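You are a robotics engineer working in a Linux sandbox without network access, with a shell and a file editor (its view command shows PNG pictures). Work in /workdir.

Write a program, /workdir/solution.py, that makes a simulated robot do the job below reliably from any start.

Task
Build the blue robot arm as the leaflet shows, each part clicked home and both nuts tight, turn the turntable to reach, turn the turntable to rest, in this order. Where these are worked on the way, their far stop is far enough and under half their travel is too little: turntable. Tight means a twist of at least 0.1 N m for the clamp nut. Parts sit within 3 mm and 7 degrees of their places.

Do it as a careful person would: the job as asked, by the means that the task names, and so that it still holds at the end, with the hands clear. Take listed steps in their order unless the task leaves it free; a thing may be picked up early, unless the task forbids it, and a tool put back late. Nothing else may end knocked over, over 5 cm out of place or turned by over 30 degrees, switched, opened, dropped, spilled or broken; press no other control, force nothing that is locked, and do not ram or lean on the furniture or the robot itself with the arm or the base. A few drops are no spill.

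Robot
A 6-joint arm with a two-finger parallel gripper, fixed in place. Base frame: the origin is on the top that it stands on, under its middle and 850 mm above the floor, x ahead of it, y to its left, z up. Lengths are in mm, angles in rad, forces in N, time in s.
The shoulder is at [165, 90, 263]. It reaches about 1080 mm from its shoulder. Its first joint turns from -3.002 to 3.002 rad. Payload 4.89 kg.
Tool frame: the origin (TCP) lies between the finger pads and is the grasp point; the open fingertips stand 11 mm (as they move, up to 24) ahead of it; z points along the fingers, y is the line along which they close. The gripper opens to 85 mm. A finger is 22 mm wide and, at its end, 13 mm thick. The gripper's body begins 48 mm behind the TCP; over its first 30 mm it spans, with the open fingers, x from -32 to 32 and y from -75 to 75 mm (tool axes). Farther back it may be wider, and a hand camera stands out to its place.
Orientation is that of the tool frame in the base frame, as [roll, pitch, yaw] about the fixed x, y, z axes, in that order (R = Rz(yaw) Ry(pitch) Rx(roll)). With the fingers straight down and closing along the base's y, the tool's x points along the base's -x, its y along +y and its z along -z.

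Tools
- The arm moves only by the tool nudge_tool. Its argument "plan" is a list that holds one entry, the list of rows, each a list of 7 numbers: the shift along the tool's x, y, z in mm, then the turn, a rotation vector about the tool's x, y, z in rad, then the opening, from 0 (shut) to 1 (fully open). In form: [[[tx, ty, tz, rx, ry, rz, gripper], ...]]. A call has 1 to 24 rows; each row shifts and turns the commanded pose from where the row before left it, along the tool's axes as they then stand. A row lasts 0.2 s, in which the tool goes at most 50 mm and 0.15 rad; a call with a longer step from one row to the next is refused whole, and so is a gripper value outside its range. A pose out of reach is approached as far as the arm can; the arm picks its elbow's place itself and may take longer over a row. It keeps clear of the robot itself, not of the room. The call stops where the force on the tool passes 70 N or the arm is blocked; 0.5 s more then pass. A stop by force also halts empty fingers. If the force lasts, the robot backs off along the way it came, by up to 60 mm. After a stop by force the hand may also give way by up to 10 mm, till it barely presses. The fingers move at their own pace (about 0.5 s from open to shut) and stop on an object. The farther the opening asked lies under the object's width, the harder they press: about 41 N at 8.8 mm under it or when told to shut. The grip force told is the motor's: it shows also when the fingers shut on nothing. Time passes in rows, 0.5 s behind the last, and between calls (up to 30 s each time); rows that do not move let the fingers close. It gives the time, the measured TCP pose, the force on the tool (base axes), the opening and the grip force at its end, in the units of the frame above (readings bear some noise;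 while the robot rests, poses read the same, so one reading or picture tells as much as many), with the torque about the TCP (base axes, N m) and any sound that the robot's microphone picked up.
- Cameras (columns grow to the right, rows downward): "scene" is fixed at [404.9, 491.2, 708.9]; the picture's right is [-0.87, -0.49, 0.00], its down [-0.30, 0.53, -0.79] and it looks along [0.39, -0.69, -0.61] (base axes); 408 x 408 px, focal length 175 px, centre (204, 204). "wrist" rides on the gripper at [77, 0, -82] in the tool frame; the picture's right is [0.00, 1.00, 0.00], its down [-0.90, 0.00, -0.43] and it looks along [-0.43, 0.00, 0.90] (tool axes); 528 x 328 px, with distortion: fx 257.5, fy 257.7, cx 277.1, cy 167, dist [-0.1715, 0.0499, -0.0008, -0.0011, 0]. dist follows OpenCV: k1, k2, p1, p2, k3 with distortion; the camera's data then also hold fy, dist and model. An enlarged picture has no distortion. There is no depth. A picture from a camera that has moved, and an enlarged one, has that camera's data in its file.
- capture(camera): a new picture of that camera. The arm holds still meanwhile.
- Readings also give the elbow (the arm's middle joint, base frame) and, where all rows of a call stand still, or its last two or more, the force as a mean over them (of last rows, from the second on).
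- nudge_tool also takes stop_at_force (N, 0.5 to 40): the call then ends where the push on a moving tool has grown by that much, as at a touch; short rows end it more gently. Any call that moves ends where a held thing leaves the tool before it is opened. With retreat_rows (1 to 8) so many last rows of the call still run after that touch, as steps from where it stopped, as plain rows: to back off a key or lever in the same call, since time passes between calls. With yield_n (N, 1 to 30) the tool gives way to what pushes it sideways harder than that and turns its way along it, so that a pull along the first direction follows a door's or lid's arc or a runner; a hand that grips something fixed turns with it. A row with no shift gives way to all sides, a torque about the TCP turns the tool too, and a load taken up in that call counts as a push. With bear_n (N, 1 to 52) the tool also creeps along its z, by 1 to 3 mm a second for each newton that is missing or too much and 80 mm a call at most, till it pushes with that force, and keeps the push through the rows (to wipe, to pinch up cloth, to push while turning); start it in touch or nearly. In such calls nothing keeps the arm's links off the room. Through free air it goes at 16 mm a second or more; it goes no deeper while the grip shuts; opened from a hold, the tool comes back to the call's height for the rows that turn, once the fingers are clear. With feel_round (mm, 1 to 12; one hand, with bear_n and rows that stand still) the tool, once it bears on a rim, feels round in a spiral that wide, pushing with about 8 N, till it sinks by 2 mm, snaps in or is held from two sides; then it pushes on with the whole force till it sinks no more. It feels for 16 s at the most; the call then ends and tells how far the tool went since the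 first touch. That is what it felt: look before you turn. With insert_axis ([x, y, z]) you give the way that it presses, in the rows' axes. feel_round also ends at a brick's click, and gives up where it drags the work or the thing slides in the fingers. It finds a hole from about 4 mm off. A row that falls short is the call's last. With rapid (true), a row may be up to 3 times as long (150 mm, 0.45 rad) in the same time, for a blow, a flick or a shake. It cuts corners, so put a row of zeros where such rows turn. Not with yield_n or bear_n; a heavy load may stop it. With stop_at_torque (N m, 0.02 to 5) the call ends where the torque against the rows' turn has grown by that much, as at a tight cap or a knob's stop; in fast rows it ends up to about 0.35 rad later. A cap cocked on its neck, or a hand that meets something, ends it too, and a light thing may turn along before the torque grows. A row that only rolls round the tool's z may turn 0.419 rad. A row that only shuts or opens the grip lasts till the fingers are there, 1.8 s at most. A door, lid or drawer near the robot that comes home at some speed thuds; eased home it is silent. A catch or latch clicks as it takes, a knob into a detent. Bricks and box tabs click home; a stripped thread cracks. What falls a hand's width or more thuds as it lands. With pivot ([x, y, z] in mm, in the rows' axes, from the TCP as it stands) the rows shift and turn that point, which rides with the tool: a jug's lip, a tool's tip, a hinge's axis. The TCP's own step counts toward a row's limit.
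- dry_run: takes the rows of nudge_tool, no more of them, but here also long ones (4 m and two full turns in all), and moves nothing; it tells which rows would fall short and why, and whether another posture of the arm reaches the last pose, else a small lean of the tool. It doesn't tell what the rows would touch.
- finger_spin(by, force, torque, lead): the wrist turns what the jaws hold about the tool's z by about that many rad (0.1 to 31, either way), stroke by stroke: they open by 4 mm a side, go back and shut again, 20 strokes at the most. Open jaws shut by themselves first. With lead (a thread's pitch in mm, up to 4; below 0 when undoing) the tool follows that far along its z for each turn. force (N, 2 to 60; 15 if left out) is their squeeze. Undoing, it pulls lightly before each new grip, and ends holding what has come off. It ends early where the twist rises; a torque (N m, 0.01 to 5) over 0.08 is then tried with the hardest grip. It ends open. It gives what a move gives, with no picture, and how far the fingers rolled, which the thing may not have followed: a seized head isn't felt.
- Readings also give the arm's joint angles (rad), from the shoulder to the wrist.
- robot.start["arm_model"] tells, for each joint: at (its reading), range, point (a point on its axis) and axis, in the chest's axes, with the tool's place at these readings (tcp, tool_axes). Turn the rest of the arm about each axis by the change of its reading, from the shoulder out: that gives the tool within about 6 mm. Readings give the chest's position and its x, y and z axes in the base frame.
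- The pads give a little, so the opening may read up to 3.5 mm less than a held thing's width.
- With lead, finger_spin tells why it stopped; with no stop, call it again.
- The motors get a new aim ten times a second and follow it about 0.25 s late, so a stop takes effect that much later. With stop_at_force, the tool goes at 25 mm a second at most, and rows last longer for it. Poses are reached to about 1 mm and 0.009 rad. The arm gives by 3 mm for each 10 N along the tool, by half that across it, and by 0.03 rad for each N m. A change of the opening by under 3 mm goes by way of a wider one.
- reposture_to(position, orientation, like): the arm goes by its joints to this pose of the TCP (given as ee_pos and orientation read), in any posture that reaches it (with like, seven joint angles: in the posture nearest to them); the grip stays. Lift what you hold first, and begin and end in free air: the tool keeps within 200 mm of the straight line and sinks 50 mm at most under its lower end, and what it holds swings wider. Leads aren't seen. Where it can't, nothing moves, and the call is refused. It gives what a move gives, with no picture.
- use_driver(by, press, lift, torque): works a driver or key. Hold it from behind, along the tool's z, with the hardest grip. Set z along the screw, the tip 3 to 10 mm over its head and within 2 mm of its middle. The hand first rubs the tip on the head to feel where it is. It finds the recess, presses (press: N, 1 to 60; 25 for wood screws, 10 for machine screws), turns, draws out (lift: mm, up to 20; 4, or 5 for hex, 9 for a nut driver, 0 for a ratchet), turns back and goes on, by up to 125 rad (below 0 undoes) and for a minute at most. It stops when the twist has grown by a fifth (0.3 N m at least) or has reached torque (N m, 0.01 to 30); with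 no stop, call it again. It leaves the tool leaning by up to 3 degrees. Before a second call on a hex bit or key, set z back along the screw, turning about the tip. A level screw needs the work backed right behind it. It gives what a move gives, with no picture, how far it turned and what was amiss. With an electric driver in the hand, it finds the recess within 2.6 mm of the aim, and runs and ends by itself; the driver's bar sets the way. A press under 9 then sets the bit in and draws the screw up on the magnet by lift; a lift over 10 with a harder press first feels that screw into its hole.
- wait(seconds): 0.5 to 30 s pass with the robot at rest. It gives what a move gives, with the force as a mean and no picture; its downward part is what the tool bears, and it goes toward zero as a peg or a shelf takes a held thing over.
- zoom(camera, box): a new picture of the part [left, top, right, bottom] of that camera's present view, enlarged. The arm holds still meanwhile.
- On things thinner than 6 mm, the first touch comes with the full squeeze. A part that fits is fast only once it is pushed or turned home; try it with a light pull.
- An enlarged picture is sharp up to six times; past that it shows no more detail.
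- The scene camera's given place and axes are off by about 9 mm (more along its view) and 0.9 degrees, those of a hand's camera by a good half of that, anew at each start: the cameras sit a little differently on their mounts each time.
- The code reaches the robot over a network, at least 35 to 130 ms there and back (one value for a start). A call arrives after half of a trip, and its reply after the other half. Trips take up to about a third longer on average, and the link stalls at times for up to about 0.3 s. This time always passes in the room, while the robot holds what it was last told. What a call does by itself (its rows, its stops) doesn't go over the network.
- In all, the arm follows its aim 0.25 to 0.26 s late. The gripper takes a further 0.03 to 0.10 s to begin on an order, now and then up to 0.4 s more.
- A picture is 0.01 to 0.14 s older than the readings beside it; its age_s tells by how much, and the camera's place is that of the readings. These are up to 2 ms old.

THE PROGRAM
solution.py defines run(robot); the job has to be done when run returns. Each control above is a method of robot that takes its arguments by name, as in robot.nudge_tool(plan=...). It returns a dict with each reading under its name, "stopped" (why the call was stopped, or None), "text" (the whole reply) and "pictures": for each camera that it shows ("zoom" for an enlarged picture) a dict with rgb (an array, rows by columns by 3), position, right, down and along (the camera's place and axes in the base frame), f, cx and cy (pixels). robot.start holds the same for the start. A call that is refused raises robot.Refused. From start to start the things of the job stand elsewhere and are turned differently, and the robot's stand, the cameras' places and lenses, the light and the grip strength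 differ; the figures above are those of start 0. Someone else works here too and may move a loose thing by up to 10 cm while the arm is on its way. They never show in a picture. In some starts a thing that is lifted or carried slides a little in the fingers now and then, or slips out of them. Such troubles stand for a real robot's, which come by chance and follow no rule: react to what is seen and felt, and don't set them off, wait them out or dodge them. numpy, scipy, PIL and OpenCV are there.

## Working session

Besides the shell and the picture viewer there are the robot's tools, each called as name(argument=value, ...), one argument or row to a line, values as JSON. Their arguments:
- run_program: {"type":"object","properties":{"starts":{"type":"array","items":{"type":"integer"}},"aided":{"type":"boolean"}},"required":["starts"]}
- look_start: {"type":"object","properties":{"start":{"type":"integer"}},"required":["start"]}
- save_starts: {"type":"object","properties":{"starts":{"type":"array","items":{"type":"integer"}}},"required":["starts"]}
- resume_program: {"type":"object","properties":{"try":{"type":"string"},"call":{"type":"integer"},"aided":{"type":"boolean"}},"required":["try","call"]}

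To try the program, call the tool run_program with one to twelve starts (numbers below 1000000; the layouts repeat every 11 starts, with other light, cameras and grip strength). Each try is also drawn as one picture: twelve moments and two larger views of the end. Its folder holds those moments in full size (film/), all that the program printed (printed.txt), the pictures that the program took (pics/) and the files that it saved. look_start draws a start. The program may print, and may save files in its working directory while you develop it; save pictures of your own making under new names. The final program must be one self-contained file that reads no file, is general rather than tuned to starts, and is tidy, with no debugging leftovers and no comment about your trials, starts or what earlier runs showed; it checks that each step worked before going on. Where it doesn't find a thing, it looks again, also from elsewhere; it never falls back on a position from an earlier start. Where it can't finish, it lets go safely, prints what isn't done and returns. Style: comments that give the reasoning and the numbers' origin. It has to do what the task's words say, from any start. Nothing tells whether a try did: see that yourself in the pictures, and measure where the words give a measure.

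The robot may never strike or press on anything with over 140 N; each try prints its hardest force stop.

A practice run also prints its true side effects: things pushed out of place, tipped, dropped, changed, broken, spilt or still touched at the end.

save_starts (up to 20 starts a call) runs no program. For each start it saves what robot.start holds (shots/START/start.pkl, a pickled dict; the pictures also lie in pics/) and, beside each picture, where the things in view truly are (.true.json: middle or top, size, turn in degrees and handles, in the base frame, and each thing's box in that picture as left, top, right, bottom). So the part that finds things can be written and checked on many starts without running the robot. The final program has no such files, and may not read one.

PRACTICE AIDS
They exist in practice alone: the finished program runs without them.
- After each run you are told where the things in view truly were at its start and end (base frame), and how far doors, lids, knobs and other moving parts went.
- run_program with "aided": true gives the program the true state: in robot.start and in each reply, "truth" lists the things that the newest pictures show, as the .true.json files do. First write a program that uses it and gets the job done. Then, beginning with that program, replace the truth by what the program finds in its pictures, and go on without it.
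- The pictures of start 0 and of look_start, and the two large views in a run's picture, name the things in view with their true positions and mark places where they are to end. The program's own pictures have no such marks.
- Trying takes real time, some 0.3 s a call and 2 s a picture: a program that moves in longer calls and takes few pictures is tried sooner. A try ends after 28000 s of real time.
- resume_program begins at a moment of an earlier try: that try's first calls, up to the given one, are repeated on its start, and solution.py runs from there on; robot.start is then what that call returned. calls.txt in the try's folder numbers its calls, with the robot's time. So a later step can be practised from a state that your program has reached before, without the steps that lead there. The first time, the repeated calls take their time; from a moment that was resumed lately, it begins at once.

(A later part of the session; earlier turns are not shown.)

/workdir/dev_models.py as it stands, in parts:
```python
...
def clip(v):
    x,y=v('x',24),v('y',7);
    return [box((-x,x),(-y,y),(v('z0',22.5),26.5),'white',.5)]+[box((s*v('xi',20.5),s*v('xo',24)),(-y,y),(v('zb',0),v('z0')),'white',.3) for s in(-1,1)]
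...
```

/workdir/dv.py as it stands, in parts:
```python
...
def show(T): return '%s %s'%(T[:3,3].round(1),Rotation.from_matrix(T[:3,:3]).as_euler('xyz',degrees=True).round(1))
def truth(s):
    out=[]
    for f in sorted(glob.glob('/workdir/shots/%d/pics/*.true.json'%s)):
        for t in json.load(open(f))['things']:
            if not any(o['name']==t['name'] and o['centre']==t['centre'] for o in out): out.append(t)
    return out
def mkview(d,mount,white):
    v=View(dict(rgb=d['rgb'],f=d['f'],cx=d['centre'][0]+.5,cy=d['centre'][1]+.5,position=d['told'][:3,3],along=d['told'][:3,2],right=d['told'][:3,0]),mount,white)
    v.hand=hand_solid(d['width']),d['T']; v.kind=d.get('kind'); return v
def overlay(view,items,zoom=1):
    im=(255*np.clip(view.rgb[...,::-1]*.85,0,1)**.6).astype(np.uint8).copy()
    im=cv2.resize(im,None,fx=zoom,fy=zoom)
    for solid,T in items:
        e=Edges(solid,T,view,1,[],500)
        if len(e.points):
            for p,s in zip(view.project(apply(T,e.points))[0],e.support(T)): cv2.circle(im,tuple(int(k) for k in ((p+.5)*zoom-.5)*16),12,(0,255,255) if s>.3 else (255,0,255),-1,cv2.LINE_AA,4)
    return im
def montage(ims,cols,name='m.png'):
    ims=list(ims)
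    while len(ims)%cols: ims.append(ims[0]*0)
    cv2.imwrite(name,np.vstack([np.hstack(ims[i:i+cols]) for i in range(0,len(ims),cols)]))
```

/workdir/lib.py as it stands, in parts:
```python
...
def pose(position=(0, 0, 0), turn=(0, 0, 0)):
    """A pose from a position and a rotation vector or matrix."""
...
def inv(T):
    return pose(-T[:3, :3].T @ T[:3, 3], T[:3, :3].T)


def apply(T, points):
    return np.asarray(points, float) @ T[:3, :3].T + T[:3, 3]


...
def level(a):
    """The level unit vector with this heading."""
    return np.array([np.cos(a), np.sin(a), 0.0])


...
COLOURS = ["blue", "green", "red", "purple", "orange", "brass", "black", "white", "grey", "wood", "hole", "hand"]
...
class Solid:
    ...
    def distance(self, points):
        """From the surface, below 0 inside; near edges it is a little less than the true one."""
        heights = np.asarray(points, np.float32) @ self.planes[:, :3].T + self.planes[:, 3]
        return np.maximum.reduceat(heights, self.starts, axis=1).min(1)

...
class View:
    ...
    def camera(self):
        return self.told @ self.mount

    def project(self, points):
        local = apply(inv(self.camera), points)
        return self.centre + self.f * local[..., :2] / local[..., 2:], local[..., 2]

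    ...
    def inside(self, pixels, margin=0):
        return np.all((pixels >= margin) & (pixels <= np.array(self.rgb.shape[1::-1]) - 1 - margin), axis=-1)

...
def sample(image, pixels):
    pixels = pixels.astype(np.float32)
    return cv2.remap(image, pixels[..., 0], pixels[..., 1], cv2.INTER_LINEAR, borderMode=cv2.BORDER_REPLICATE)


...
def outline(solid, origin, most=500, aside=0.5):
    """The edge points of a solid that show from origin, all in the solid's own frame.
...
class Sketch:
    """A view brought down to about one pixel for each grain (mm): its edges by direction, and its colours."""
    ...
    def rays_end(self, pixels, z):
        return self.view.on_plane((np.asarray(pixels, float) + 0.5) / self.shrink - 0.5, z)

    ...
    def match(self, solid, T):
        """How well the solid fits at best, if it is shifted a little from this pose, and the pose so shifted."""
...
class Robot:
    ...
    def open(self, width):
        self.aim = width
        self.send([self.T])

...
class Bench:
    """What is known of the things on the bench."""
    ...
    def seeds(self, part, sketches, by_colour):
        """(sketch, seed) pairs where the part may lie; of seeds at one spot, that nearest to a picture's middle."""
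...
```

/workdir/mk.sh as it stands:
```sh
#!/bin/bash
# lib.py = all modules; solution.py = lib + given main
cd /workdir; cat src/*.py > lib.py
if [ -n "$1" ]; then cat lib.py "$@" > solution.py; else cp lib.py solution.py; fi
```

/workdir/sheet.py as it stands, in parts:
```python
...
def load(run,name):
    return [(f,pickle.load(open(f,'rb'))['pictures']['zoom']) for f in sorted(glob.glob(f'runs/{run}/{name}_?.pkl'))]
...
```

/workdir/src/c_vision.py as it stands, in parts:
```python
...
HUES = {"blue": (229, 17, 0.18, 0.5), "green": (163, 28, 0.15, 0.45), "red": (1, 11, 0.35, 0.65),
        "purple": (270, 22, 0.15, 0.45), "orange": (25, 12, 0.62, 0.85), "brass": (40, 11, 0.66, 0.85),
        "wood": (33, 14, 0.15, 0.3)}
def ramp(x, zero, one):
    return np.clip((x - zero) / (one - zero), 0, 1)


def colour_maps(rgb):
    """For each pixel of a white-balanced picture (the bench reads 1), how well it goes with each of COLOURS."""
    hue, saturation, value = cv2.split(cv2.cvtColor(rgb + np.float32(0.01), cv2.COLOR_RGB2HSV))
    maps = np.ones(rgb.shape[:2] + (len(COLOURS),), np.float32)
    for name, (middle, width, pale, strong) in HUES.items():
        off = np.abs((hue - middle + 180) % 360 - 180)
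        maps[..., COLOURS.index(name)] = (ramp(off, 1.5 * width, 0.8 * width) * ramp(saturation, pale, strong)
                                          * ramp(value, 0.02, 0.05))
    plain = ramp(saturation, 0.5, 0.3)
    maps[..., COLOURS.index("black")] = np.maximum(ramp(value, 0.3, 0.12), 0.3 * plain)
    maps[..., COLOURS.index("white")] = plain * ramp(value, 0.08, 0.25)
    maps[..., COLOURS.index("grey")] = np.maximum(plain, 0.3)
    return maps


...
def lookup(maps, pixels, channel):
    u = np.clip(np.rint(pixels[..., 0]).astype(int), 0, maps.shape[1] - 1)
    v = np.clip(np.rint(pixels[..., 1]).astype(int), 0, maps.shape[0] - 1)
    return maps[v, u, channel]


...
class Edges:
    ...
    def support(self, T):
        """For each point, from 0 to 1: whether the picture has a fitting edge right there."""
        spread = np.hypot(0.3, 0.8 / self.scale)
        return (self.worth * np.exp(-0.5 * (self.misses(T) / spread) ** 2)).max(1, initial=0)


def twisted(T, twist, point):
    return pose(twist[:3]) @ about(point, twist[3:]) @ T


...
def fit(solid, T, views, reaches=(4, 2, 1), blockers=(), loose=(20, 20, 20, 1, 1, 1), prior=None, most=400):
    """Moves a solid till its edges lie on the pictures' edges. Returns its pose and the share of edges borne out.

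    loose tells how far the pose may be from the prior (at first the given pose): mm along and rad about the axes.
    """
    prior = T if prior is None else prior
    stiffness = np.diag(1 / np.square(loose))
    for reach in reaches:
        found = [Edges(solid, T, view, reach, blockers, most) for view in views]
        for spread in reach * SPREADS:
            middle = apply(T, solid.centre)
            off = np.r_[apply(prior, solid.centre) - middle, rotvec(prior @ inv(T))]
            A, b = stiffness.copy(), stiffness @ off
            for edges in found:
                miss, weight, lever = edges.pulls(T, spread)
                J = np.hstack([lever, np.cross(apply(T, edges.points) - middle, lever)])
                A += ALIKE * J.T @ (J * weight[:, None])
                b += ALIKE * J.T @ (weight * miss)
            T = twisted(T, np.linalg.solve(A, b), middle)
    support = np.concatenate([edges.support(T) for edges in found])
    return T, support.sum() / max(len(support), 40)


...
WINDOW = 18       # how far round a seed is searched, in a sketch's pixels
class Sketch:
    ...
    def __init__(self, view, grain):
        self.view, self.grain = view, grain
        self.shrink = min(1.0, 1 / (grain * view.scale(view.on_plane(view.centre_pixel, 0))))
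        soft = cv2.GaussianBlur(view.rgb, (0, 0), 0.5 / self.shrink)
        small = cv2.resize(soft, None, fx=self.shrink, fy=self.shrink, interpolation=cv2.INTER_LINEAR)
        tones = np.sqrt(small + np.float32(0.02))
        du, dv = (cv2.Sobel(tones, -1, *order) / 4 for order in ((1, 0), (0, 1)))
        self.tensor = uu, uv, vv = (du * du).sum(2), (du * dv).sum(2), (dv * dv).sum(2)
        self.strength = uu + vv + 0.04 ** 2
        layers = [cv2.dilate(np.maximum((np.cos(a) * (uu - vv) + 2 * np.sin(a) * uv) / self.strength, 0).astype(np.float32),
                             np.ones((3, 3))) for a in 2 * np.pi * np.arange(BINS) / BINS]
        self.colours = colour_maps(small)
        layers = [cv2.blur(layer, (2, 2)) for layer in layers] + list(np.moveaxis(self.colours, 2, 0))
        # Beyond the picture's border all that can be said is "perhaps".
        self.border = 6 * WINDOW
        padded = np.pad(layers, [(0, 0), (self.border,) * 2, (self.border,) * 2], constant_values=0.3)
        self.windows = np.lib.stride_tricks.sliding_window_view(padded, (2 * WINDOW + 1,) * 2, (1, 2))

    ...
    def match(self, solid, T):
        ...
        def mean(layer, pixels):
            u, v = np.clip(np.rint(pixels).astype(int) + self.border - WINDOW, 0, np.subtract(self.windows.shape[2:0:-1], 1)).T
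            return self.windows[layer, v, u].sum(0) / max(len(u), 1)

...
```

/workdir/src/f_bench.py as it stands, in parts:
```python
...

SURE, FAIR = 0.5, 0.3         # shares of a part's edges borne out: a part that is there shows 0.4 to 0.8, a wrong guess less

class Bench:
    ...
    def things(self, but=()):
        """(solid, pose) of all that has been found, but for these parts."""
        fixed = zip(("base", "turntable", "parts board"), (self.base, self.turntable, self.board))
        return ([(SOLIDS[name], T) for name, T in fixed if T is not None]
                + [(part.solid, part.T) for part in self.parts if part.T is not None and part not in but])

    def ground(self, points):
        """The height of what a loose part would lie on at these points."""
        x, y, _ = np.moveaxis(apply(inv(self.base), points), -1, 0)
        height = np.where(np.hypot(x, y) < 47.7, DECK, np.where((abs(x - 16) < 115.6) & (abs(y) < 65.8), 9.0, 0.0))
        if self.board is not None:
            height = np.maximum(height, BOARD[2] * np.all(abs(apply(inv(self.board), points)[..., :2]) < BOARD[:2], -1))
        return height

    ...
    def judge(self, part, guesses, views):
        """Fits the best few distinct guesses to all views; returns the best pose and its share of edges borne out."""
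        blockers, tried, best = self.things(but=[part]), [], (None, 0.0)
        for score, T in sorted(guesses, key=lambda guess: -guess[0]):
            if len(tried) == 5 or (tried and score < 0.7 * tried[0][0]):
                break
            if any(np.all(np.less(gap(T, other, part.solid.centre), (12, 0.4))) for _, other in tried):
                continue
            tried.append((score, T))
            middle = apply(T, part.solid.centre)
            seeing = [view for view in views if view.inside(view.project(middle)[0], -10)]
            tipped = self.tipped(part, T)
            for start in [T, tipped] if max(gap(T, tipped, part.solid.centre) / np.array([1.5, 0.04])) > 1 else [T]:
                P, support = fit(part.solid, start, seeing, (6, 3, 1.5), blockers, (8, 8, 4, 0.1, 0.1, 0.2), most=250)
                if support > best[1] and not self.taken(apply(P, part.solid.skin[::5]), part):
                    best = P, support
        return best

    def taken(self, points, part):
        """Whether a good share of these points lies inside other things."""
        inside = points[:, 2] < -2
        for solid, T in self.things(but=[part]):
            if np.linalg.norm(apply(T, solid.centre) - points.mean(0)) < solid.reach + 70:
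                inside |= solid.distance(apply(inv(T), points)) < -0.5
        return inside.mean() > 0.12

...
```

```bash
cd /workdir; cat dv.py t4.py t1.py xc.py xc2.py x_common.py; cat pr.sh
```

```text
import pickle,json,glob,time,sys
exec(open('/workdir/lib.py').read())
np.set_printoptions(suppress=True,precision=2,linewidth=200)
def show(T): return '%s %s'%(T[:3,3].round(1),Rotation.from_matrix(T[:3,:3]).as_euler('xyz',degrees=True).round(1))
def truth(s):
    out=[]
    for f in sorted(glob.glob('/workdir/shots/%d/pics/*.true.json'%s)):
        for t in json.load(open(f))['things']:
            if not any(o['name']==t['name'] and o['centre']==t['centre'] for o in out): out.append(t)
    return out
def mkview(d,mount,white):
    v=View(dict(rgb=d['rgb'],f=d['f'],cx=d['centre'][0]+.5,cy=d['centre'][1]+.5,position=d['told'][:3,3],along=d['told'][:3,2],right=d['told'][:3,0]),mount,white)
    v.hand=hand_solid(d['width']),d['T']; v.kind=d.get('kind'); return v
def overlay(view,items,zoom=1):
    im=(255*np.clip(view.rgb[...,::-1]*.85,0,1)**.6).astype(np.uint8).copy()
    im=cv2.resize(im,None,fx=zoom,fy=zoom)
    for solid,T in items:
        e=Edges(solid,T,view,1,[],500)
        if len(e.points):
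            for p,s in zip(view.project(apply(T,e.points))[0],e.support(T)): cv2.circle(im,tuple(int(k) for k in ((p+.5)*zoom-.5)*16),12,(0,255,255) if s>.3 else (255,0,255),-1,cv2.LINE_AA,4)
    return im
def montage(ims,cols,name='m.png'):
    ims=list(ims)
    while len(ims)%cols: ims.append(ims[0]*0)
    cv2.imwrite(name,np.vstack([np.hstack(ims[i:i+cols]) for i in range(0,len(ims),cols)]))
exec(open('dv.py').read())
VERB=len(sys.argv)==2
def LOG(*a):
    if VERB: print('    %.1f'%(time.time()-t0),*a)
STAND=Solid(SHAPES['base']+SHAPES['turntable']); cal=pickle.load(open('cal.pkl','rb'))
for s in map(int,sys.argv[1:]):
    E=pickle.load(open('runs/014_start%d/data.pkl'%s,'rb')); tr=truth(s)
    w,_,B=cal[s]; mount=np.eye(4); V=[mkview(d,mount,w) for d in E]
    B=pose((B[0,3],B[1,3],0),Z*heading(B[:3,0]))
    B,sup=calibrate(STAND,B,V[2:8]); B,sup=calibrate(STAND,B,V[2:8]+[V[9],V[16]]); S=V[8:]
    b=Bench(); b.base=b.turntable=B
    if VERB:
        for p in b.parts: print(p.name,p.weight_at,[tuple((-R[2]).round(1)+0) for R in p.rests] and np.array([-R[2] for R in p.rests]).round(1).tolist())
    T0={1:pose((506,-498,0),-Z*np.pi/4),3:pose((506,-498,0),-Z*np.pi/4),7:pose((610,5,0))}.get(s,pose((710,5,0)))
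    b.board,sup=fit(SOLIDS['parts board'],T0,S,(4,2,1),loose=(9,9,.01,1e-4,1e-4,.1))
    t0=time.time(); best=b.search(b.parts,S); print('START',s,'%.0f s'%(time.time()-t0))
    for p in b.parts:
        nm=p.name.replace('left ','').replace('right ','').replace('green ','').replace('blue ','')
        if p.T is None: print('  MISSING',p.name); continue
        t=min([t for t in tr if t['name']==nm],key=lambda t:np.linalg.norm(p.middle-t['centre']))
        e=p.middle-t['centre']; dy=np.degrees(wrap(heading(p.T[:3,0])-np.radians(t['yaw']))); tl=np.degrees(angle(p.T[:3,2],Z))
        if nm in('clamp bar','servo clip'): dy=(dy+90)%180-90
        if nm=='clamp nut': dy=0
        if nm=='clamp bar': tl=min(tl,180-tl)
        bad=np.linalg.norm(e)>2.5 or abs(dy)>4 or abs(tl-t['tilt'])>4
        if VERB or bad or best[p]<.45: print('  %s %-18s %.2f'%('BAD' if bad else '   ',p.name,best[p]),e.round(1),'dyaw %.1f tilt %.1f/%s'%(dy,tl,t['tilt']))
    montage([overlay(v,b.things()[2:]) for v in S],3,'det%d.png'%s)
exec(open('dv.py').read())
def white_of(ims):
    p=np.vstack([i[::4,::4].reshape(-1,3) for i in ims]).astype(float)
    p=p[(p.min(1)>.6*p.max(1))&(p.max(1)<254)]
    b=p.sum(1); return np.median(p[(b>np.percentile(b,60))&(b<np.percentile(b,90))],0)
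STAND=Solid(SHAPES['base']+SHAPES['turntable'])
res={}
for s in range(11):
    D=pickle.load(open('runs/014_start%d/data.pkl'%s,'rb')); tr={t['name']:t for t in truth(s)}
    w=white_of([d['rgb'] for d in D[2:8]]); mount=np.eye(4); V=[mkview(d,mount,w) for d in D]
    t=time.time(); sk=Sketch(V[0],2.5); seeds=sk.blobs('blue',6000); pts=[sk.rays_end(p,65) for p in seeds]
    sk=Sketch(V[1],1.5); p=sk.rays_end(sk.blobs('blue',7000)[0],65); best=[]
    for q in sk.blobs('blue',7000):
        p=sk.rays_end(q,65)
        best+=[sk.match(STAND,pose((p[0],p[1],0),Z*a)) for a in np.arange(0,6.28,.06)]
    best.sort(key=lambda a:-a[0]); T,sc=fit(STAND,best[0][1],[V[1]],(6,3,1.5),loose=(9,9,6,.015,.015,.1))
    t1=time.time(); T=pose((T[0,3],T[1,3],0),Z*heading(T[:3,0]))
    B,sup=calibrate(STAND,T,V[2:8])
    print(s,w,len(pts),'match %.2f fit %.2f'%(best[0][0],sc),show(T),'->',show(B),tr['turntable']['pivot'],'%.2f'%sup,mount[:3,3],rotvec(mount)*1000,'%.1f %.1f'%(t1-t,time.time()-t1))
    res[s]=(w,mount.copy(),B)
pickle.dump(res,open('cal.pkl','wb'))
import pickle
def stance(target,direction,distance,side,aside=0.26):
    toward=heading(FIRST_AXIS-target)
    R=axes(-np.asarray(direction),level(toward+side))@pose(turn=Y*aside)[:3,:3]
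    return pose(target+distance*unit(direction)-R@CAMERA[:3,3],R)
def leaning(target,distance,side,lean=0,across=0):
    toward=heading(FIRST_AXIS-target)
    for l in np.arange(lean,1.2,.05):
        T=stance(target,unit(Z+np.tan(l)*level(toward)+np.tan(across)*level(toward+np.pi/2)),distance,side)
        if links(T) is not None: return T
def run(robot):
    r=Robot(robot); r.white=np.ones(3); out=[]
    def shot(kind,p,size):
        v=r.look(p,size); out.append(dict(kind=kind,rgb=v.rgb.astype(np.uint8),f=v.f,centre=v.centre,told=v.told,T=r.T,width=r.width,point=p))
    def go(T):
        r.move(T)
        if r.stopped or 'out of reach' in r.reply['text']: print('TROUBLE',r.reply['text'])
    truth={}
    for t in robot.start['truth']: truth[t['name']]=t
    piv=np.array(truth['turntable']['pivot'],float); piv[2]=0; B=pose(piv,Z*np.radians(truth['robot arm base']['yaw']))
    p=np.array([780.,0,0]); r.move(shifted(r.T,Z*max(0,380-r.T[2,3]))); go(leaning(p,640,0,.45)); shot('over',p,2000); shot('find',piv+Z*65,260)
    p=piv+Z*60
    for side,lean,across,d in[(0,.6,0,260),(-1.2,.1,-.4,230),(-2.2,0,-.3,260),(0,0,0,300),(1.2,.1,.4,230),(2.2,0,.3,260)]:
        T=leaning(p,d,side,lean,across); print(side,T[:3,3].round(),T[:3,2].round(2)); go(T); shot('cal',p,150)
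    for x in(170,0,-170,-340,-510):
        p=apply(B,(x,-200,0)); T=leaning(p,400,0); print(T[:3,3].round(),T[:3,2].round(2)); go(T); shot('survey',p,230)
    for x in(-430,-250,-70,110):
        p=apply(B,(x,-200,0)); T=leaning(p,400,0,0,.35); go(T); shot('survey2',p,230)
    pickle.dump(out,open('data.pkl','wb'))
import pickle
def stance(target,distance,side=0,aside=.26,across=0,lean=0):
    toward=heading(FIRST_AXIS-target); ray=unit([-np.tan(aside),np.tan(across),1])
    for l in np.arange(lean,1.2,.05):
        R=axes(-Z-np.tan(l)*level(toward),level(toward+side))
        T=pose(target-R@(distance*ray+CAMERA[:3,3]),R)
        if links(T) is not None: return T
def run(robot):
    r=Robot(robot); r.white=np.ones(3); out=[]
    def shot(kind,p,size):
        v=r.look(p,size); out.append(dict(kind=kind,rgb=v.rgb.astype(np.uint8),f=v.f,centre=v.centre,told=v.told,T=r.T,width=r.width,point=p))
    def go(T):
        r.move(T)
        if r.stopped or 'out of reach' in r.reply['text']: print('TROUBLE',r.reply['text'])
    truth={}
    for t in robot.start['truth']: truth[t['name']]=t
    piv=np.array(truth['turntable']['pivot'],float); piv[2]=0; B=pose(piv,Z*np.radians(truth['robot arm base']['yaw']))
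    p=piv+Z*60
    for d,side,aside,across,lean in CAL:
        go(stance(p,d,side,aside,across,lean)); shot('cal',p,140)
    p=apply(B,(-180,-200,0)); go(stance(p,620,0,.26,0,0)); shot('board',p,2000)
    pickle.dump(out,open('data.pkl','wb'))
CAL=[(400,0,.26,0,0),(270,0,.26,.55,0),(270,0,.26,-.55,0),(180,0,.3,0,0),(200,0,.3,0,.5),(220,1.6,.3,0,0),(270,1.6,.26,.5,0),(270,1.6,.26,-.5,0),(220,-1.6,.3,0,0),(270,-1.6,.26,.5,0),(270,-1.6,.26,-.5,0),(300,-2.6,.1,0,0)]
import time,pickle
np.set_printoptions(suppress=True,precision=2,linewidth=200)
def P0(t,rpy): return pose(t,Rotation.from_euler('xyz',rpy,degrees=True).as_matrix())
KNOWN={'base':P0((868.5,204.6,0),(0,0,.05)),'battery pack':P0((918.35,-79.25,8),(0,0,80.9)),'control board':P0((995.2,20.9,0),(0,0,-62.07)),'clamp bar':P0((699.55,70.75,8),(0,0,-2.9)),
'clamp nut':P0((540.5,4.7,8),(0,0,0)),'nut2':P0((1073.6,-26,0),(0,0,0)),'elbow servo':P0((601.45,-3.32,8),(0,0,-4.9)),'shoulder servo':P0((607,95.9,6.7),(11.94,-8.72,-144.07)),'servo clip':P0((468.8,-47.95,4.4),(0.6,-9.64,8.76)),
'forearm':P0((611.04,-100.35,0),(0,0,179.62)),'claw plate':P0((837.5,56.7,8),(0,0,3.04)),'claw servo':P0((706.83,112.55,0),(0,0,-155.9)),'green claw finger':P0((768.58,-14.27,8),(0,0,-3.8)),'upper arm':P0((452.2,28.76,11.74),(89.92,-.25,153.07)),
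'blue claw finger':P0((809,-78,14),(0,0,131))@pose(-SOLIDS['blue claw finger'].centre)}
def show(T): return '%s %s'%(T[:3,3],Rotation.from_matrix(T[:3,:3]).as_euler('xyz',degrees=True))
class Dev(Robot):
    n=0
    def call(s,name,**a):
        t=time.time();r=super().call(name,**a)
        extra=[l for l in r['text'].split('\n') if l.split(':')[0] not in('time','ee_pos','orientation','wrist_force','ft_torque','width','grasp_force','joint angles','elbow',"joints allow a turn about the tool's z of",'chest position','chest axes')]
        if s.verbose or extra: print('  %.1f'%r['time'],name[:6],{k:v for k,v in a.items() if k!='plan'},s.T[:3,3],'F',s.force,'M',s.torque,'w',s.width,r['grasp_force'],extra,'rt%.1f'%(time.time()-t))
        return r
    verbose=False
    def look(s,*a,**k):
        v=super().look(*a,**k); v.tool=s.T; pickle.dump((v.rgb.astype(np.float16),v.f,v.centre,v.told,v.mount,v.hand[1],s.width,s.T),open('v%03d.pkl'%Dev.n,'wb')); v.n=Dev.n; Dev.n+=1
        return v
def overlay(view,items,name):
    im=(255*np.clip(view.rgb[...,::-1]*.85,0,1)**.6).astype(np.uint8).copy()
    for solid,T in items:
        e=Edges(solid,T,view,1,[],700)
        if len(e.points):
            for p,s in zip(view.project(apply(T,e.points))[0],e.support(T)): cv2.circle(im,tuple(int(k) for k in p*16),14,(0,255,255) if s>.3 else (255,0,255),-1,cv2.LINE_AA,4)
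    cv2.imwrite(name+'.png',im)
def grasp(point,close,approach,width,depth):
    z=unit(approach);y=unit(close)
    return pose(np.array(point)+z*(depth-fingertip(width)),np.column_stack([np.cross(y,z),y,z]))
def up(T,h): return shifted(T,Z*h)
def back(T,h): return T@pose(-Z*h)
def travel(r,G,h=150):
    r.move(up(r.T,max(0,h-r.T[2,3])),up(G,max(0,h-G[2,3])),G)
def pick(r,name,G,width,P=None,h=150):
    P=KNOWN[name] if P is None else P
    r.aim=min(FULL,width+16); travel(r,back(P@G,90),h); r.settle(back(P@G,90),within=(1,.01))
    v=r.look(apply(P,SOLIDS[name].centre),SOLIDS[name].reach*2.2); P2,s=fit(SOLIDS[name],P,[v],(3,1.5,1),loose=(5,5,.5,.03,.03,.2)); print(name,'seen',show(P2),s,'cam',show(inv(r.T)@v.told))
    r.move(back(P2@G,12)); print('settle',r.settle(back(P2@G,12))); r.move(P2@G,stop_at_force=8); print('settle',r.settle(P2@G))
    r.open(0); print('gripped',r.width,r.reply['grasp_force'],r.force); H=inv(r.T)@P2
    r.move(up(r.T,40),step=20)
    return inhand(r,name,H)
def inhand(r,name,H):
    S=SOLIDS[name];v=r.look(apply(r.T@H,S.centre),min(S.reach*2.2,90),r.T)
    H2,s=fit(S,H,[v],(3,1.5,1),loose=(2,2,2,.03,.1,.03)); print('in hand',s,'moved',apply(H2,S.centre)-apply(H,S.centre),np.degrees(rotvec(H2@inv(H))),'w',r.width); overlay(v,[(S,H2)],'o%03d'%v.n)
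    return H2
def place(r,name,H,seat,drop,h=150,push=20,width=None):
    G=seat@inv(H); travel(r,up(G,drop+15),h); H=inhand(r,name,H); G=seat@inv(H)
    r.move(up(G,drop+3)); print('settle',r.settle(up(G,drop+3),H[:3,3]))
    r.verbose=True
    for f in(5,8,8,8,8):
        r.move(shifted(r.T,-Z*((r.T@H)[2,3]-seat[2,3]+5)),step=3,stop_at_force=f); print('   rel',show(inv(seat)@r.T@H))
        if 'click' in r.reply['text'] or r.force[2]>push: break
    r.open(r.width+10); r.move(up(r.T,25),step=10); r.verbose=False
    r.move(up(r.T,50)); S=SOLIDS[name]
    v=r.look(apply(seat,S.centre),S.reach*2.4);T,s=fit(S,seat,[v],(3,1.5,1),loose=(2,2,2,.1,.1,.1)); print('seated',s,show(inv(seat)@T)); overlay(v,[(S,T)],'o%03d'%v.n)
    return T
def start(robot):
    r=Dev(robot); r.mount=pose([0.844,2.011,-2.755],[-0.00468,0.0099,0.0104]); r.white=np.array([215,205,190.]); return r
def choose(name,seat,*a):
    P=KNOWN[name]
    for sg in(1,-1):
        G=grasp(a[0],np.array(a[1])*sg,*a[2:])
        if links(P@G) is not None and links(seat@G) is not None: return G
    print('no grasp',name,roll_of(P@G),roll_of(seat@G)); return G
SEAT={'battery pack':('base',(98.2,31.9,9)),'control board':('base',(98,-22,15.5)),'shoulder servo':('base',(0,8.2,68.5)),'clamp bar':('base',(0,16.1,88.4)),
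'clamp nut':('base',(-34,16.1,96.3)),'nut2':('base',(34,16.1,96.3)),'upper arm':('shoulder servo',(-10,-27.85,21.6)),'elbow servo':('upper arm',(-11.5,13.7,101.1)),'servo clip':('upper arm',(-11.5,22,96)),
'forearm':('elbow servo',(-7.95,-24.25,17.5)),'claw plate':('forearm',(-101,0,21.8)),'claw servo':('claw plate',(-26.05,0,4.4)),'green claw finger':('claw plate',(-53.05,-12,4.4)),'blue claw finger':('claw plate',(-53.05,12,4.4))}
SOLIDS['nut2']=SOLIDS['clamp nut']
def seat_of(n): return KNOWN['base'] if n=='base' else seat_of(SEAT[n][0])@pose(SEAT[n][1])
def tilt(a): return np.array([np.sin(a),0,-np.cos(a)])
def pick2(r,name,G,width,h=150,room=12):
    P=KNOWN[name]
    r.aim=min(FULL,width+room); travel(r,back(P@G,70),h)
    v=r.look(apply(P,SOLIDS[name].centre),SOLIDS[name].reach*2.2); P2,s=fit(SOLIDS[name],P,[v],(3,1.5,1),loose=(5,5,.5,.03,.03,.2)); print(name,'seen',show(P2),s); overlay(v,[(SOLIDS[name],P2)],'o%03d'%v.n)
    r.move(back(P2@G,12)); r.move(P2@G,stop_at_force=8); print('at grip',gap(r.T,P2@G),r.stopped)
    r.open(0); print('gripped',r.width,r.reply['grasp_force'],r.force); H=inv(r.T)@P2
    r.move(up(r.T,40),step=20)
    return inhand(r,name,H)
def press(r,H,seat,n,feel=None,rows=3):
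    o=dict(bear_n=n,insert_axis=[float(a) for a in r.T[:3,:3].T@-seat[:3,2]])
    if feel: o['feel_round']=feel
    r.send([r.T]*rows,**o); print('   rel',show(inv(seat)@r.T@H))
def place2(r,name,H,drop,h=150,forces=(10,20,30),feel=2,release=True):
    seat=seat_of(name); G=seat@inv(H); travel(r,up(G,drop+15),h); H=inhand(r,name,H); G=seat@inv(H)
    r.move(up(G,drop+2)); print('   rel',show(inv(seat)@r.T@H))
    r.verbose=True
    r.move(shifted(r.T,-Z*((r.T@H)[2,3]-seat[2,3]+1)),step=3,stop_at_force=4); print('   rel',show(inv(seat)@r.T@H))
    for f in forces:
        if 'snap' in r.reply['text']: break
        press(r,H,seat,f,feel)
    r.verbose=False
    if release: return leave(r,name)
def leave(r,name):
    seat=seat_of(name);r.verbose=True
    r.open(r.width+8); r.move(back(r.T,25),step=10); r.verbose=False
    r.move(back(r.T,30)); S=SOLIDS[name]
    v=r.look(apply(seat,S.centre),S.reach*2.4);T,s=fit(S,seat,[v],(3,1.5,1),loose=(2,2,2,.1,.1,.1)); print('seated',s,show(inv(seat)@T)); overlay(v,[(S,T)],'o%03d'%v.n)
#!/bin/bash
sed -e "s/'insert_axis': \[[^]]*\],\? \?//" -e "s/; the commanded pose[^]]*//" -e 's/np.float64//g' -e 's/\([0-9]\.[0-9][0-9]\)[0-9]\+/\1/g' -e 's/the force on the tool changed by as much as was asked/force/' -e 's/the tool went since the first touch/went/' -e 's/  */ /g' runs/$1*/printed.txt
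```

View /workdir/det4.png

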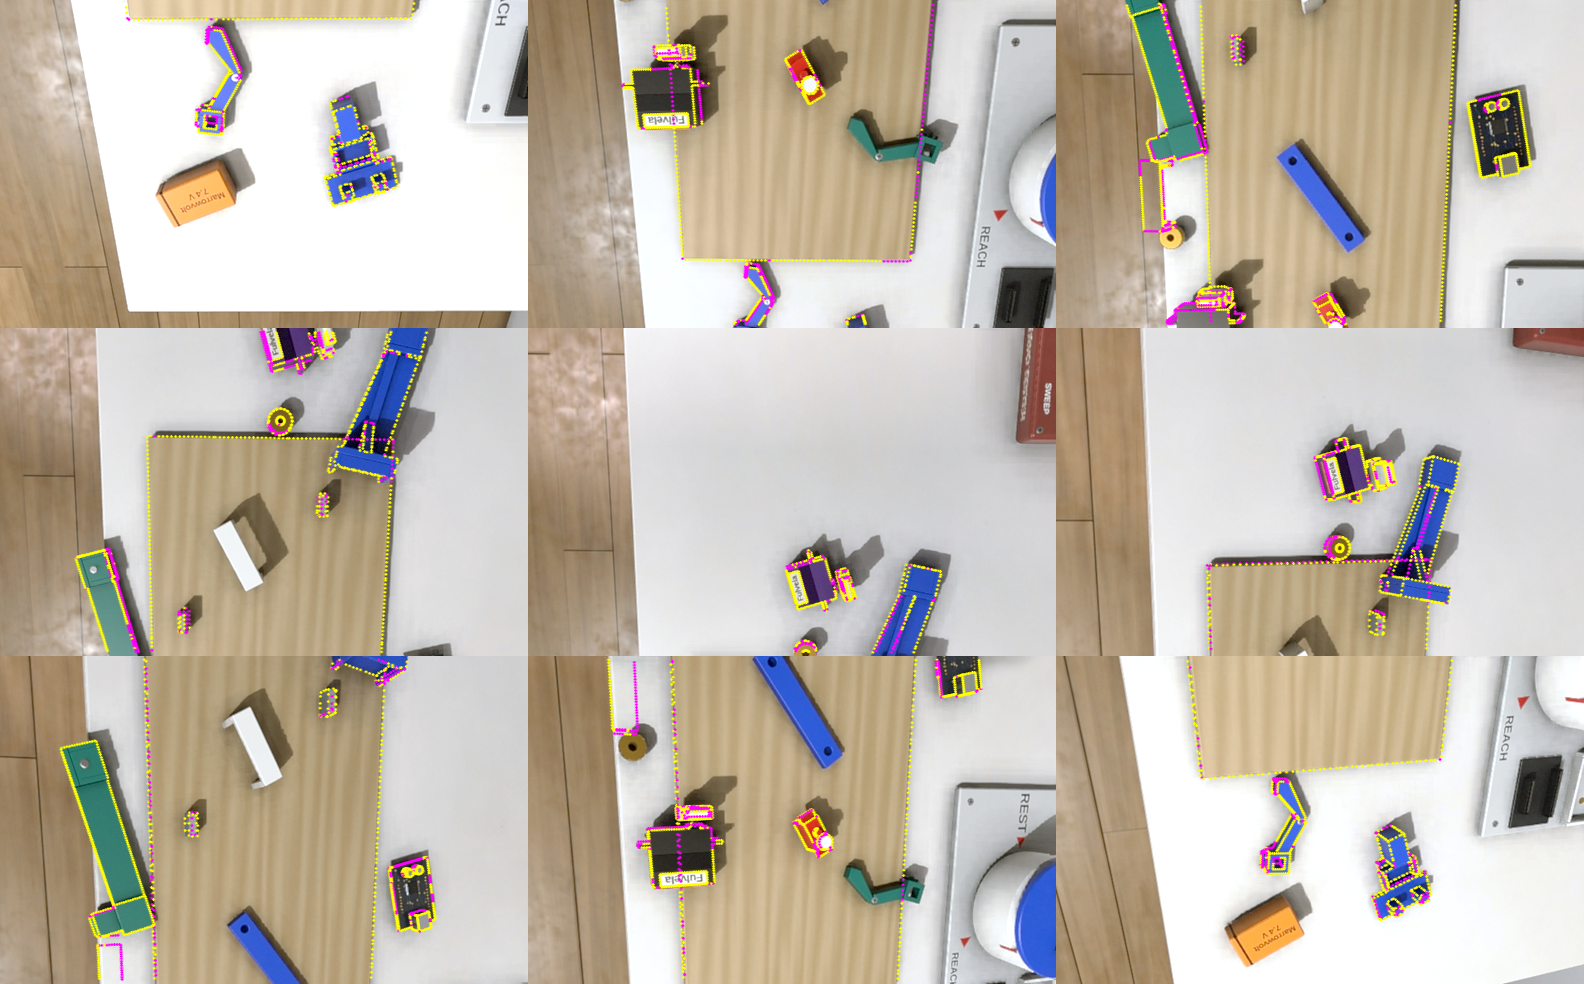

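```bash
cd /workdir; for s in 0 1 2 3 4 5 6 7 8 9 10; do stat -c '%y %n' runs/014_start$s/data.pkl; stat -c '%y %w %n' runs/014_start$s; done; ls runs/014_start0; tail -3 runs/014_start0/calls.txt; nproc; free -m
```

```text
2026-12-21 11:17:15.796679128 +0000 runs/014_start0/data.pkl
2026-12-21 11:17:22.528679360 +0000 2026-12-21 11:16:29.956677549 +0000 runs/014_start0
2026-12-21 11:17:15.620679122 +0000 runs/014_start1/data.pkl
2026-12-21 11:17:22.716679367 +0000 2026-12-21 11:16:29.488677532 +0000 runs/014_start1
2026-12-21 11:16:49.288678215 +0000 runs/014_start2/data.pkl
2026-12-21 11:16:56.292678456 +0000 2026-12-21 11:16:03.016676620 +0000 runs/014_start2
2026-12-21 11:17:14.600679087 +0000 runs/014_start3/data.pkl
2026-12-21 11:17:21.484679324 +0000 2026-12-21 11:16:29.424677530 +0000 runs/014_start3
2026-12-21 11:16:27.132677451 +0000 runs/014_start4/data.pkl
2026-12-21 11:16:34.216677695 +0000 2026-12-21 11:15:39.256675801 +0000 runs/014_start4
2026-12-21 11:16:49.224678213 +0000 runs/014_start5/data.pkl
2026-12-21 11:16:56.532678465 +0000 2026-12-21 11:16:03.836676648 +0000 runs/014_start5
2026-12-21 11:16:49.232678213 +0000 runs/014_start6/data.pkl
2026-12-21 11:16:56.708678471 +0000 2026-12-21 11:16:04.584676674 +0000 runs/014_start6
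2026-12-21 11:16:25.144677383 +0000 runs/014_start7/data.pkl
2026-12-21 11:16:33.272677663 +0000 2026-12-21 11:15:39.128675797 +0000 runs/014_start7
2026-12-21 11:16:48.724678195 +0000 runs/014_start8/data.pkl
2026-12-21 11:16:55.828678440 +0000 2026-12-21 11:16:01.784676578 +0000 runs/014_start8
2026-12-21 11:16:26.692677436 +0000 runs/014_start9/data.pkl
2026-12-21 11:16:33.740677679 +0000 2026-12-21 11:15:39.196675799 +0000 runs/014_start9
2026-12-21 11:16:29.596677536 +0000 runs/014_start10/data.pkl
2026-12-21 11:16:36.464677773 +0000 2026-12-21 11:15:39.172675798 +0000 runs/014_start10
calls.txt
data.pkl
film
film.png
pics
printed.txt
solution.py
32 38.5 s zoom
33 39.8 s nudge_tool
34 40.0 s zoom
2
               total        used        free      shared  buff/cache   available
Mem:            3987         334        3615          13         256        3652
Swap:              0           0           0
```

```bash
cd /workdir; cat > t5.py <<'E'
exec(open('dv.py').read())
cal=pickle.load(open('cal.pkl','rb'))
rows={}
for s in range(11):
    E=pickle.load(open('runs/014_start%d/data.pkl'%s,'rb')); tr=truth(s)
    w,mount,B=cal[s]; V=[mkview(d,mount,w) for d in E][8:]
    for t in tr:
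        if t['name'] in('battery pack','clamp nut'):
            c=np.array(t['centre'],float)+Z*(10.8 if t['name'][0]=='b' else 6.4)
            for v in V:
                if t['name'][0]=='b': pts=c+np.outer([-12,-6,0,6,12],level(np.radians(t['yaw'])))+10*level(np.radians(t['yaw']+90))
                else: pts=c+5.5*np.array([level(a) for a in range(6)])
                p=v.project(pts)[0]
                if v.inside(p,2).all():
                    rgb=np.median(sample(v.rgb,p[None])[0],0)
                    h=cv2.cvtColor(rgb[None,None]+np.float32(.01),cv2.COLOR_RGB2HSV)[0,0]
                    rows.setdefault(t['name'],[]).append((s,*h,*(rgb*w)))
    c=np.array([t['centre'] for t in tr if t['name']=='parts board'][0]) if any(t['name']=='parts board' for t in tr) else None
for k,r in rows.items():
    r=np.array(r); print(k)
    for s in range(11):
        q=r[r[:,0]==s]; print(' ',s,' '.join('%.0f/%.2f/%.2f'%tuple(a[1:4]) for a in q))
print([t['name'] for t in tr])
E
./mk.sh; python3 t5.py
```

```text
battery pack
  0 32/0.69/1.13 31/0.86/1.06
  1 25/0.89/1.15 25/0.85/1.20 25/0.91/1.25
  2 23/0.82/1.28 24/0.89/1.23
  3 25/0.78/1.28 25/0.87/1.31 26/0.89/1.19
  4 27/0.79/1.35 27/0.89/1.26
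  5 28/0.81/1.17 28/0.89/1.14
  6 24/0.68/1.21 25/0.65/1.23
  7 25/0.90/1.13 25/0.74/1.18 25/0.83/1.18
  8 30/0.86/1.04 29/0.87/1.07 29/0.88/1.09
  9 23/0.71/1.50 23/0.73/1.47 23/0.80/1.43
  10 27/0.75/1.22 27/0.86/1.24
clamp nut
  0 40/0.79/1.05 36/0.82/0.48 38/0.84/0.47 37/0.85/0.42 37/0.86/0.35
  1 39/0.81/0.72 37/0.82/0.60 39/0.85/0.38
  2 37/0.83/1.28 49/0.76/1.53 37/0.84/0.53 40/0.76/1.02 38/0.84/0.41
  3 38/0.85/0.58 39/0.86/0.38 38/0.86/0.34 38/0.83/0.30
  4 37/0.86/0.35 37/0.84/0.36 40/0.78/1.18 37/0.85/0.43
  5 49/0.74/1.18 36/0.84/1.04 38/0.84/0.33 40/0.80/0.48
  6 38/0.87/0.33 38/0.82/0.66 37/0.86/0.31 37/0.82/0.91 38/0.84/0.42 38/0.84/0.39
  7 38/0.85/0.61 38/0.85/0.46
  8 39/0.82/0.48 40/0.80/0.48 38/0.80/0.41 39/0.82/0.49 41/0.77/0.56
  9 38/0.86/0.34 38/0.84/0.40 39/0.82/0.46 37/0.84/0.53 37/0.86/0.35
  10 38/0.82/0.38 39/0.82/0.62 38/0.83/0.34 39/0.87/0.32 35/0.76/0.36 35/0.74/0.41
['robot arm base', 'clamp bar', 'control board', 'battery pack', 'shoulder servo', 'clamp nut', 'clamp nut', 'upper arm', 'elbow servo', 'servo clip', 'forearm', 'claw plate', 'claw servo', 'claw finger', 'turntable', 'relay']
```

```bash
cd /workdir; cat > t6.py <<'E'
exec(open('dv.py').read())
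def LOG(*a): pass
cal=pickle.load(open('cal.pkl','rb'))
s=4
E=pickle.load(open('runs/014_start%d/data.pkl'%s,'rb')); tr=truth(s)
w,mount,B=cal[s]; V=[mkview(d,mount,w) for d in E][8:]
b=Bench(); b.base=b.turntable=B; b.board=pose((710,5,0))
for p in b.parts: print(p.name,p.weight_at,np.array([-R[2] for R in p.rests]).round(2).tolist())
t0=time.time(); SK=[Sketch(v,1.0) for v in V]; print(time.time()-t0)
p=b.parts[0]; t=[t for t in tr if t['name']==p.name][0]; print(t)
T=pose(t['centre'],Z*np.radians(t['yaw']))@pose(-p.solid.centre)
for sk,seed in b.seeds(p,SK,True):
    print(SK.index(sk),seed,sk.rays_end(seed,15))
for sk in SK:
    if sk.view.inside(sk.view.project(np.array(t['centre']))[0]):
        t0=time.time(); m=sk.match(p.solid,T); print(m[0],show(m[1]),show(T),time.time()-t0)
        o=outline(p.solid,apply(inv(T),sk.view.camera[:3,3]),140,1.5); print(len(o[0]),np.unique(o[3],axis=0,return_counts=True))
        im=cv2.resize(np.uint8(255*sk.colours[...,COLOURS.index('orange')]),(528,328))
        montage([overlay(sk.view,[(p.solid,T)]),cv2.cvtColor(im,cv2.COLOR_GRAY2BGR)],2)
import cProfile
cProfile.run('for i in range(200): sk.match(p.solid,T)',sort='tottime')
E
python3 t6.py | head -60
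```

```text
battery pack [-0.4  0.  11.1] [[-0.0, 0.0, 1.0], [-0.0, 0.0, -1.0], [-0.0, -1.0, 0.0], [-0.0, 1.0, -0.0], [-1.0, 0.0, 0.0], [1.0, 0.0, 0.0]]
control board [4.77 0.28 9.85] [[-0.08, -0.0, 1.0], [-0.0, 0.0, -1.0], [-0.0, 0.87, -0.49]]
shoulder servo [-1.15 -3.73 11.05] [[-0.0, -0.0, -1.0], [0.0, 0.37, 0.93], [-0.0, 1.0, -0.0], [-0.96, 0.26, -0.0], [0.58, -0.81, 0.0], [0.96, 0.26, -0.0]]
clamp bar [-0.2   0.25  3.65] [[-0.0, -0.0, -1.0], [0.0, 1.0, -0.0]]
left clamp nut [-0.03 -0.03  7.76] [[0.0, 0.0, 1.0], [0.0, 0.0, -1.0], [-0.71, -0.71, 0.0], [-0.12, -0.78, -0.61]]
right clamp nut [-0.03 -0.03  7.76] [[0.0, 0.0, 1.0], [0.0, 0.0, -1.0], [-0.71, -0.71, 0.0], [-0.12, -0.78, -0.61]]
upper arm [-6.33  5.03 62.04] [[0.0, -1.0, 0.04], [1.0, -0.0, 0.04], [0.0, 0.97, -0.26], [-0.98, 0.0, -0.2], [0.0, 0.0, 1.0]]
elbow servo [-1.23 -4.27  9.84] [[0.0, 0.0, -1.0], [0.0, 0.43, 0.9], [0.0, 1.0, -0.0], [0.73, -0.69, 0.0], [-0.93, 0.36, 0.0], [0.93, 0.36, -0.0], [0.0, -1.0, -0.0]]
servo clip [-0.25 -0.25 17.78] [[0.0, -1.0, -0.0], [-0.0, -0.0, 1.0], [-0.0, -0.0, -1.0], [-1.0, 0.0, -0.0]]
forearm [-53.08   0.16  12.35] [[-0.0, 1.0, -0.0], [0.0, -1.0, -0.0], [-0.0, -0.0, -1.0], [0.16, -0.0, 0.99]]
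claw plate [-26.65   0.01   6.93] [[-0.0, 0.0, -1.0], [-0.05, -0.0, 1.0], [0.08, 0.81, 0.58], [0.08, -0.81, 0.58], [0.33, 0.95, 0.0], [0.33, -0.95, 0.0], [1.0, -0.0, -0.0]]
claw servo [ 0.   -0.86 12.53] [[-1.0, 0.0, 0.0], [1.0, 0.0, 0.0], [-0.0, -0.0, -1.0], [0.0, -0.96, -0.29], [-0.0, 0.57, 0.82], [-0.0, 0.96, -0.29]]
green claw finger [-24.04  -4.6    5.32] [[-0.0, -0.0, -1.0], [-0.04, 0.0, 1.0], [0.26, -0.96, -0.0]]
blue claw finger [-24.39   4.5    5.32] [[-0.0, -0.0, -1.0], [-0.04, 0.0, 1.0], [0.26, 0.96, 0.0]]
0.836937665939331
{'name': 'battery pack', 'centre': [1052.0, -49.0, 11.0], 'size': [52.0, 30.0, 22.0], 'yaw': -68.0, 'tilt': 0, 'foot_top_z': [0.0, 22.0], 'box': [180, 159, 189, 168]}
0 [156.9  139.97] [1047.47  -35.6    15.  ]
3 [207.93  68.52] [474.56  11.92  15.  ]
0 [135.22 147.97] [1056.1  -57.8   15. ]
7 [76.95 66.45] [ 748.55 -110.41   15.  ]
0.41719553 [1053.1  -50.1    0.2] [  0.   0. -68.] [1052.   -49.     0.2] [  0.   0. -68.] 0.005218505859375
124 (array([[ 4, -1],
       [ 4,  4],
       [ 4,  6],
       [ 6, -1],
       [ 6,  4]]), array([64, 27,  7,  4, 22]))
0.637451 [1052.   -49.     0.2] [  0.   0. -68.] [1052.   -49.     0.2] [  0.   0. -68.] 0.006117105484008789
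122 (array([[ 4, -1],
       [ 4,  4],
       [ 6, -1],
       [ 6,  4]]), array([68, 18,  2, 34]))
         84203 function calls in 0.733 seconds

   Ordered by: internal time

   ncalls  tottime  percall  cumtime  percall filename:lineno(function)
      600    0.119    0.000    0.188    0.000 <string>:527(mean)
      200    0.090    0.000    0.345    0.002 <string>:300(outline)
      600    0.082    0.000    0.134    0.000 <string>:188(cast)
     4000    0.076    0.000    0.076    0.000 {method 'reduce' of 'numpy.ufunc' objects}
      200    0.054    0.000    0.731    0.004 <string>:518(match)
     1200    0.026    0.000    0.026    0.000 {method 'reduceat' of 'numpy.ufunc' objects}
     1600    0.024    0.000    0.025    0.000 <string>:42(apply)
     1000    0.020    0.000    0.070    0.000 <string>:248(project)
     1200    0.018    0.000    0.052    0.000 <string>:17(unit)
     1400    0.018    0.000    0.037    0.000 _linalg.py:2623(norm)
     1200    0.016    0.000    0.036    0.000 <string>:38(inv)
      600    0.013    0.000    0.019    0.000 _methods.py:98(_clip)
     1000    0.010    0.000    0.080    0.000 <string>:483(pixels)
     1400    0.010    0.000    0.014    0.000 _twodim_base_impl.py:176(eye)
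      200    0.010    0.000    0.032    0.000 numeric.py:1556(cross)
     1400    0.010    0.000    0.032    0.000 <string>:22(pose)
     2800    0.008    0.000    0.008    0.000 {method 'astype' of 'numpy.ndarray' objects}
     1200    0.008    0.000    0.011    0.000 numeric.py:1420(normalize_axis_tuple)
     1600    0.008    0.000    0.008    0.000 <string>:244(camera)
      200    0.007    0.000    0.007    0.000 {Rodrigues}
      200    0.007    0.000    0.011    0.000 function_base.py:26(linspace)
      800    0.007    0.000    0.007    0.000 {method 'argmax' of 'numpy.ndarray' objects}
      600    0.006    0.000    0.019    0.000 numeric.py:1482(moveaxis)
      600    0.005    0.000    0.005    0.000 {method 'argmin' of 'numpy.ndarray' objects}Exception ignored on flushing sys.stdout:
BrokenPipeError: [Errno 32] Broken pipe
```

```bash
cd /workdir; python3 - <<'E'
import re
p='src/c_vision.py'; s=open(p).read()
s=s.replace('''"orange": (25, 12, 0.62, 0.85), "brass": (40, 11, 0.66, 0.85),''','''"orange": (26, 11, 0.6, 0.8), "brass": (41, 11, 0.64, 0.8),''')
s=s.replace('''    maps = np.ones(rgb.shape[:2] + (len(COLOURS),), np.float32)
    for name, (middle, width, pale, strong) in HUES.items():
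        off = np.abs((hue - middle + 180) % 360 - 180)
        maps[..., COLOURS.index(name)] = (ramp(off, 1.5 * width, 0.8 * width) * ramp(saturation, pale, strong)
                                          * ramp(value, 0.02, 0.05))
    plain = ramp(saturation, 0.5, 0.3)
    maps[..., COLOURS.index("black")] = np.maximum(ramp(value, 0.3, 0.12), 0.3 * plain)
    maps[..., COLOURS.index("white")] = plain * ramp(value, 0.08, 0.25)
    maps[..., COLOURS.index("grey")] = np.maximum(plain, 0.3)
    return maps
''','''    maps = np.full(rgb.shape[:2] + (len(COLOURS),), 255, np.uint8)
    vivid = saturation * np.clip(0.6 + 0.45 * value, 1, 1.3)        # strong light washes colours out
    lit = 255 * ramp(value, 0.02, 0.05)
    for name, (middle, width, pale, strong) in HUES.items():
        off = np.abs((hue - middle + 180) % 360 - 180)
        maps[..., COLOURS.index(name)] = ramp(off, 1.5 * width, 0.8 * width) * ramp(vivid, pale, strong) * lit
    plain = ramp(saturation, 0.5, 0.3)
    maps[..., COLOURS.index("black")] = 255 * np.maximum(ramp(value, 0.3, 0.12), 0.3 * plain)
    maps[..., COLOURS.index("white")] = 255 * plain * ramp(value, 0.08, 0.25)
    maps[..., COLOURS.index("grey")] = 255 * np.maximum(plain, 0.3)
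    return maps
''').replace('how well it goes with each of COLOURS.','how well it goes with each of COLOURS (0 to 255).')
s=s.replace("    return maps[v, u, channel]\n","    return maps[v, u, channel] / 255\n")
s=s.replace("        self.colours = colour_maps(small)\n","        self.colours = colour_maps(small) / np.float32(255)\n")
s=s.replace('''        self.border = 6 * WINDOW
        padded = np.pad(layers, [(0, 0), (self.border,) * 2, (self.border,) * 2], constant_values=0.3)
''','''        self.border = 2 * WINDOW + 2
        padded = np.pad(np.uint8(np.multiply(layers, 255)), [(0, 0), (self.border,) * 2, (self.border,) * 2], constant_values=77)
''').replace("return self.windows[layer, v, u].sum(0) / max(len(u), 1)","return self.windows[layer, v, u].sum(0, np.uint32) / (255 * max(len(u), 1))")
s=s.replace('''    support = np.concatenate([edges.support(T) for edges in found])
    return T, support.sum() / max(len(support), 40)
''','''    return T, borne_out(found, T)
''')
s=s.replace('''def twisted(''','''def borne_out(found, T):
    """The share of a solid's edges that the pictures show: the geometric mean over the two main directions, so that
    a few long lines which happen to run along it count for little."""
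    shown = weight = 0.0
    for edges in found:
        spans = edges.normal[:, :, None] * edges.normal[:, None, :]
        whole = spans.sum(0) + 4 * np.eye(2)
        share = np.linalg.det(np.tensordot(edges.support(T), spans, 1)) / np.linalg.det(whole)
        shown += len(spans) * np.sqrt(max(share, 0))
        weight += len(spans)
    return shown / max(weight, 30)


def twisted(''')
open(p,'w').write(s)
p='src/f_bench.py'; s=open(p).read()
s=s.replace('''        inside = points[:, 2] < -2
        for solid, T in self.things(but=[part]):
            if np.linalg.norm(apply(T, solid.centre) - points.mean(0)) < solid.reach + 70:
                inside |= solid.distance(apply(inv(T), points)) < -0.5
''','''        inside = points[:, 2] < self.ground(points) - 3
        for other in self.parts:
            if other.T is not None and other is not part and np.linalg.norm(other.middle - points.mean(0)) < 140:
                inside |= other.solid.distance(apply(inv(other.T), points)) < 0.5
''')
s=s.replace("if len(tried) == 5 or (tried and score < 0.7 * tried[0][0]):","if len(tried) == 5 or (tried and score < (0.85 if best[1] > SURE else 0.65) * tried[0][0]):")
s=s.replace("SURE, FAIR = 0.5, 0.3 ","SURE, FAIR = 0.38, 0.22 ")
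open(p,'w').write(s)
E
./mk.sh; python3 t4.py 4 | tail -n +15
```

```text
    3.0 forearm True True 552 0.93 0.6
    6.3 upper arm True True 696 0.79 0.63
    7.6 claw plate True True 325 0.81 0.62
    8.9 clamp bar True True 341 0.91 0.74
    11.4 shoulder servo True True 624 0.56 0.44
    12.3 green claw finger True True 200 0.87 0.55
    13.4 blue claw finger True True 350 0.71 0.51
    17.7 control board True True 940 0.71 0.55
    18.1 elbow servo True True 45 0.69 0.5
    19.7 battery pack True True 360 0.56 0.48
    20.8 claw servo True True 280 0.81 0.54
    21.1 left clamp nut True True 4 0.83 0.46
    21.3 right clamp nut True True 2 0.78 0.43
    29.2 servo clip True False 2280 0.71 0.31
    37.0 servo clip False False 2280 0.69 0.24
START 4 37 s
  BAD battery pack       0.48 [ 1.   0.6 -2.2] dyaw 1.3 tilt 1.3/0
      control board      0.55 [-0.4  0.6 -0.5] dyaw 0.5 tilt 0.9/0
      shoulder servo     0.44 [-0.8 -0.5  0.3] dyaw 0.1 tilt 3.2/0
      clamp bar          0.74 [ 0.   0.2 -0.6] dyaw 0.2 tilt 0.2/0
      left clamp nut     0.46 [ 0.3  0.  -1.3] dyaw 0.0 tilt 1.0/0
      right clamp nut    0.43 [ 0.1 -0.4 -0.4] dyaw 0.0 tilt 1.8/0
      upper arm          0.63 [-0.5  0.5 -0.5] dyaw -0.6 tilt 86.1/86
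      elbow servo        0.50 [-0.1  0.3 -0.9] dyaw -0.1 tilt 1.3/0
  BAD servo clip         0.31 [148.7 -98.5   0.2] dyaw -28.3 tilt 2.9/0
      forearm            0.60 [-0.3 -0.4 -1.4] dyaw 0.4 tilt 91.0/90
      claw plate         0.62 [ 0.2  0.3 -1.1] dyaw -0.3 tilt 0.7/0
      claw servo         0.54 [-0.  -0.   0.3] dyaw -0.7 tilt 1.0/0
      green claw finger  0.55 [-1.5  0.1 -1. ] dyaw 0.3 tilt 2.1/0
      blue claw finger   0.51 [ 0.3 -1.5 -1.1] dyaw 0.4 tilt 1.4/0
```

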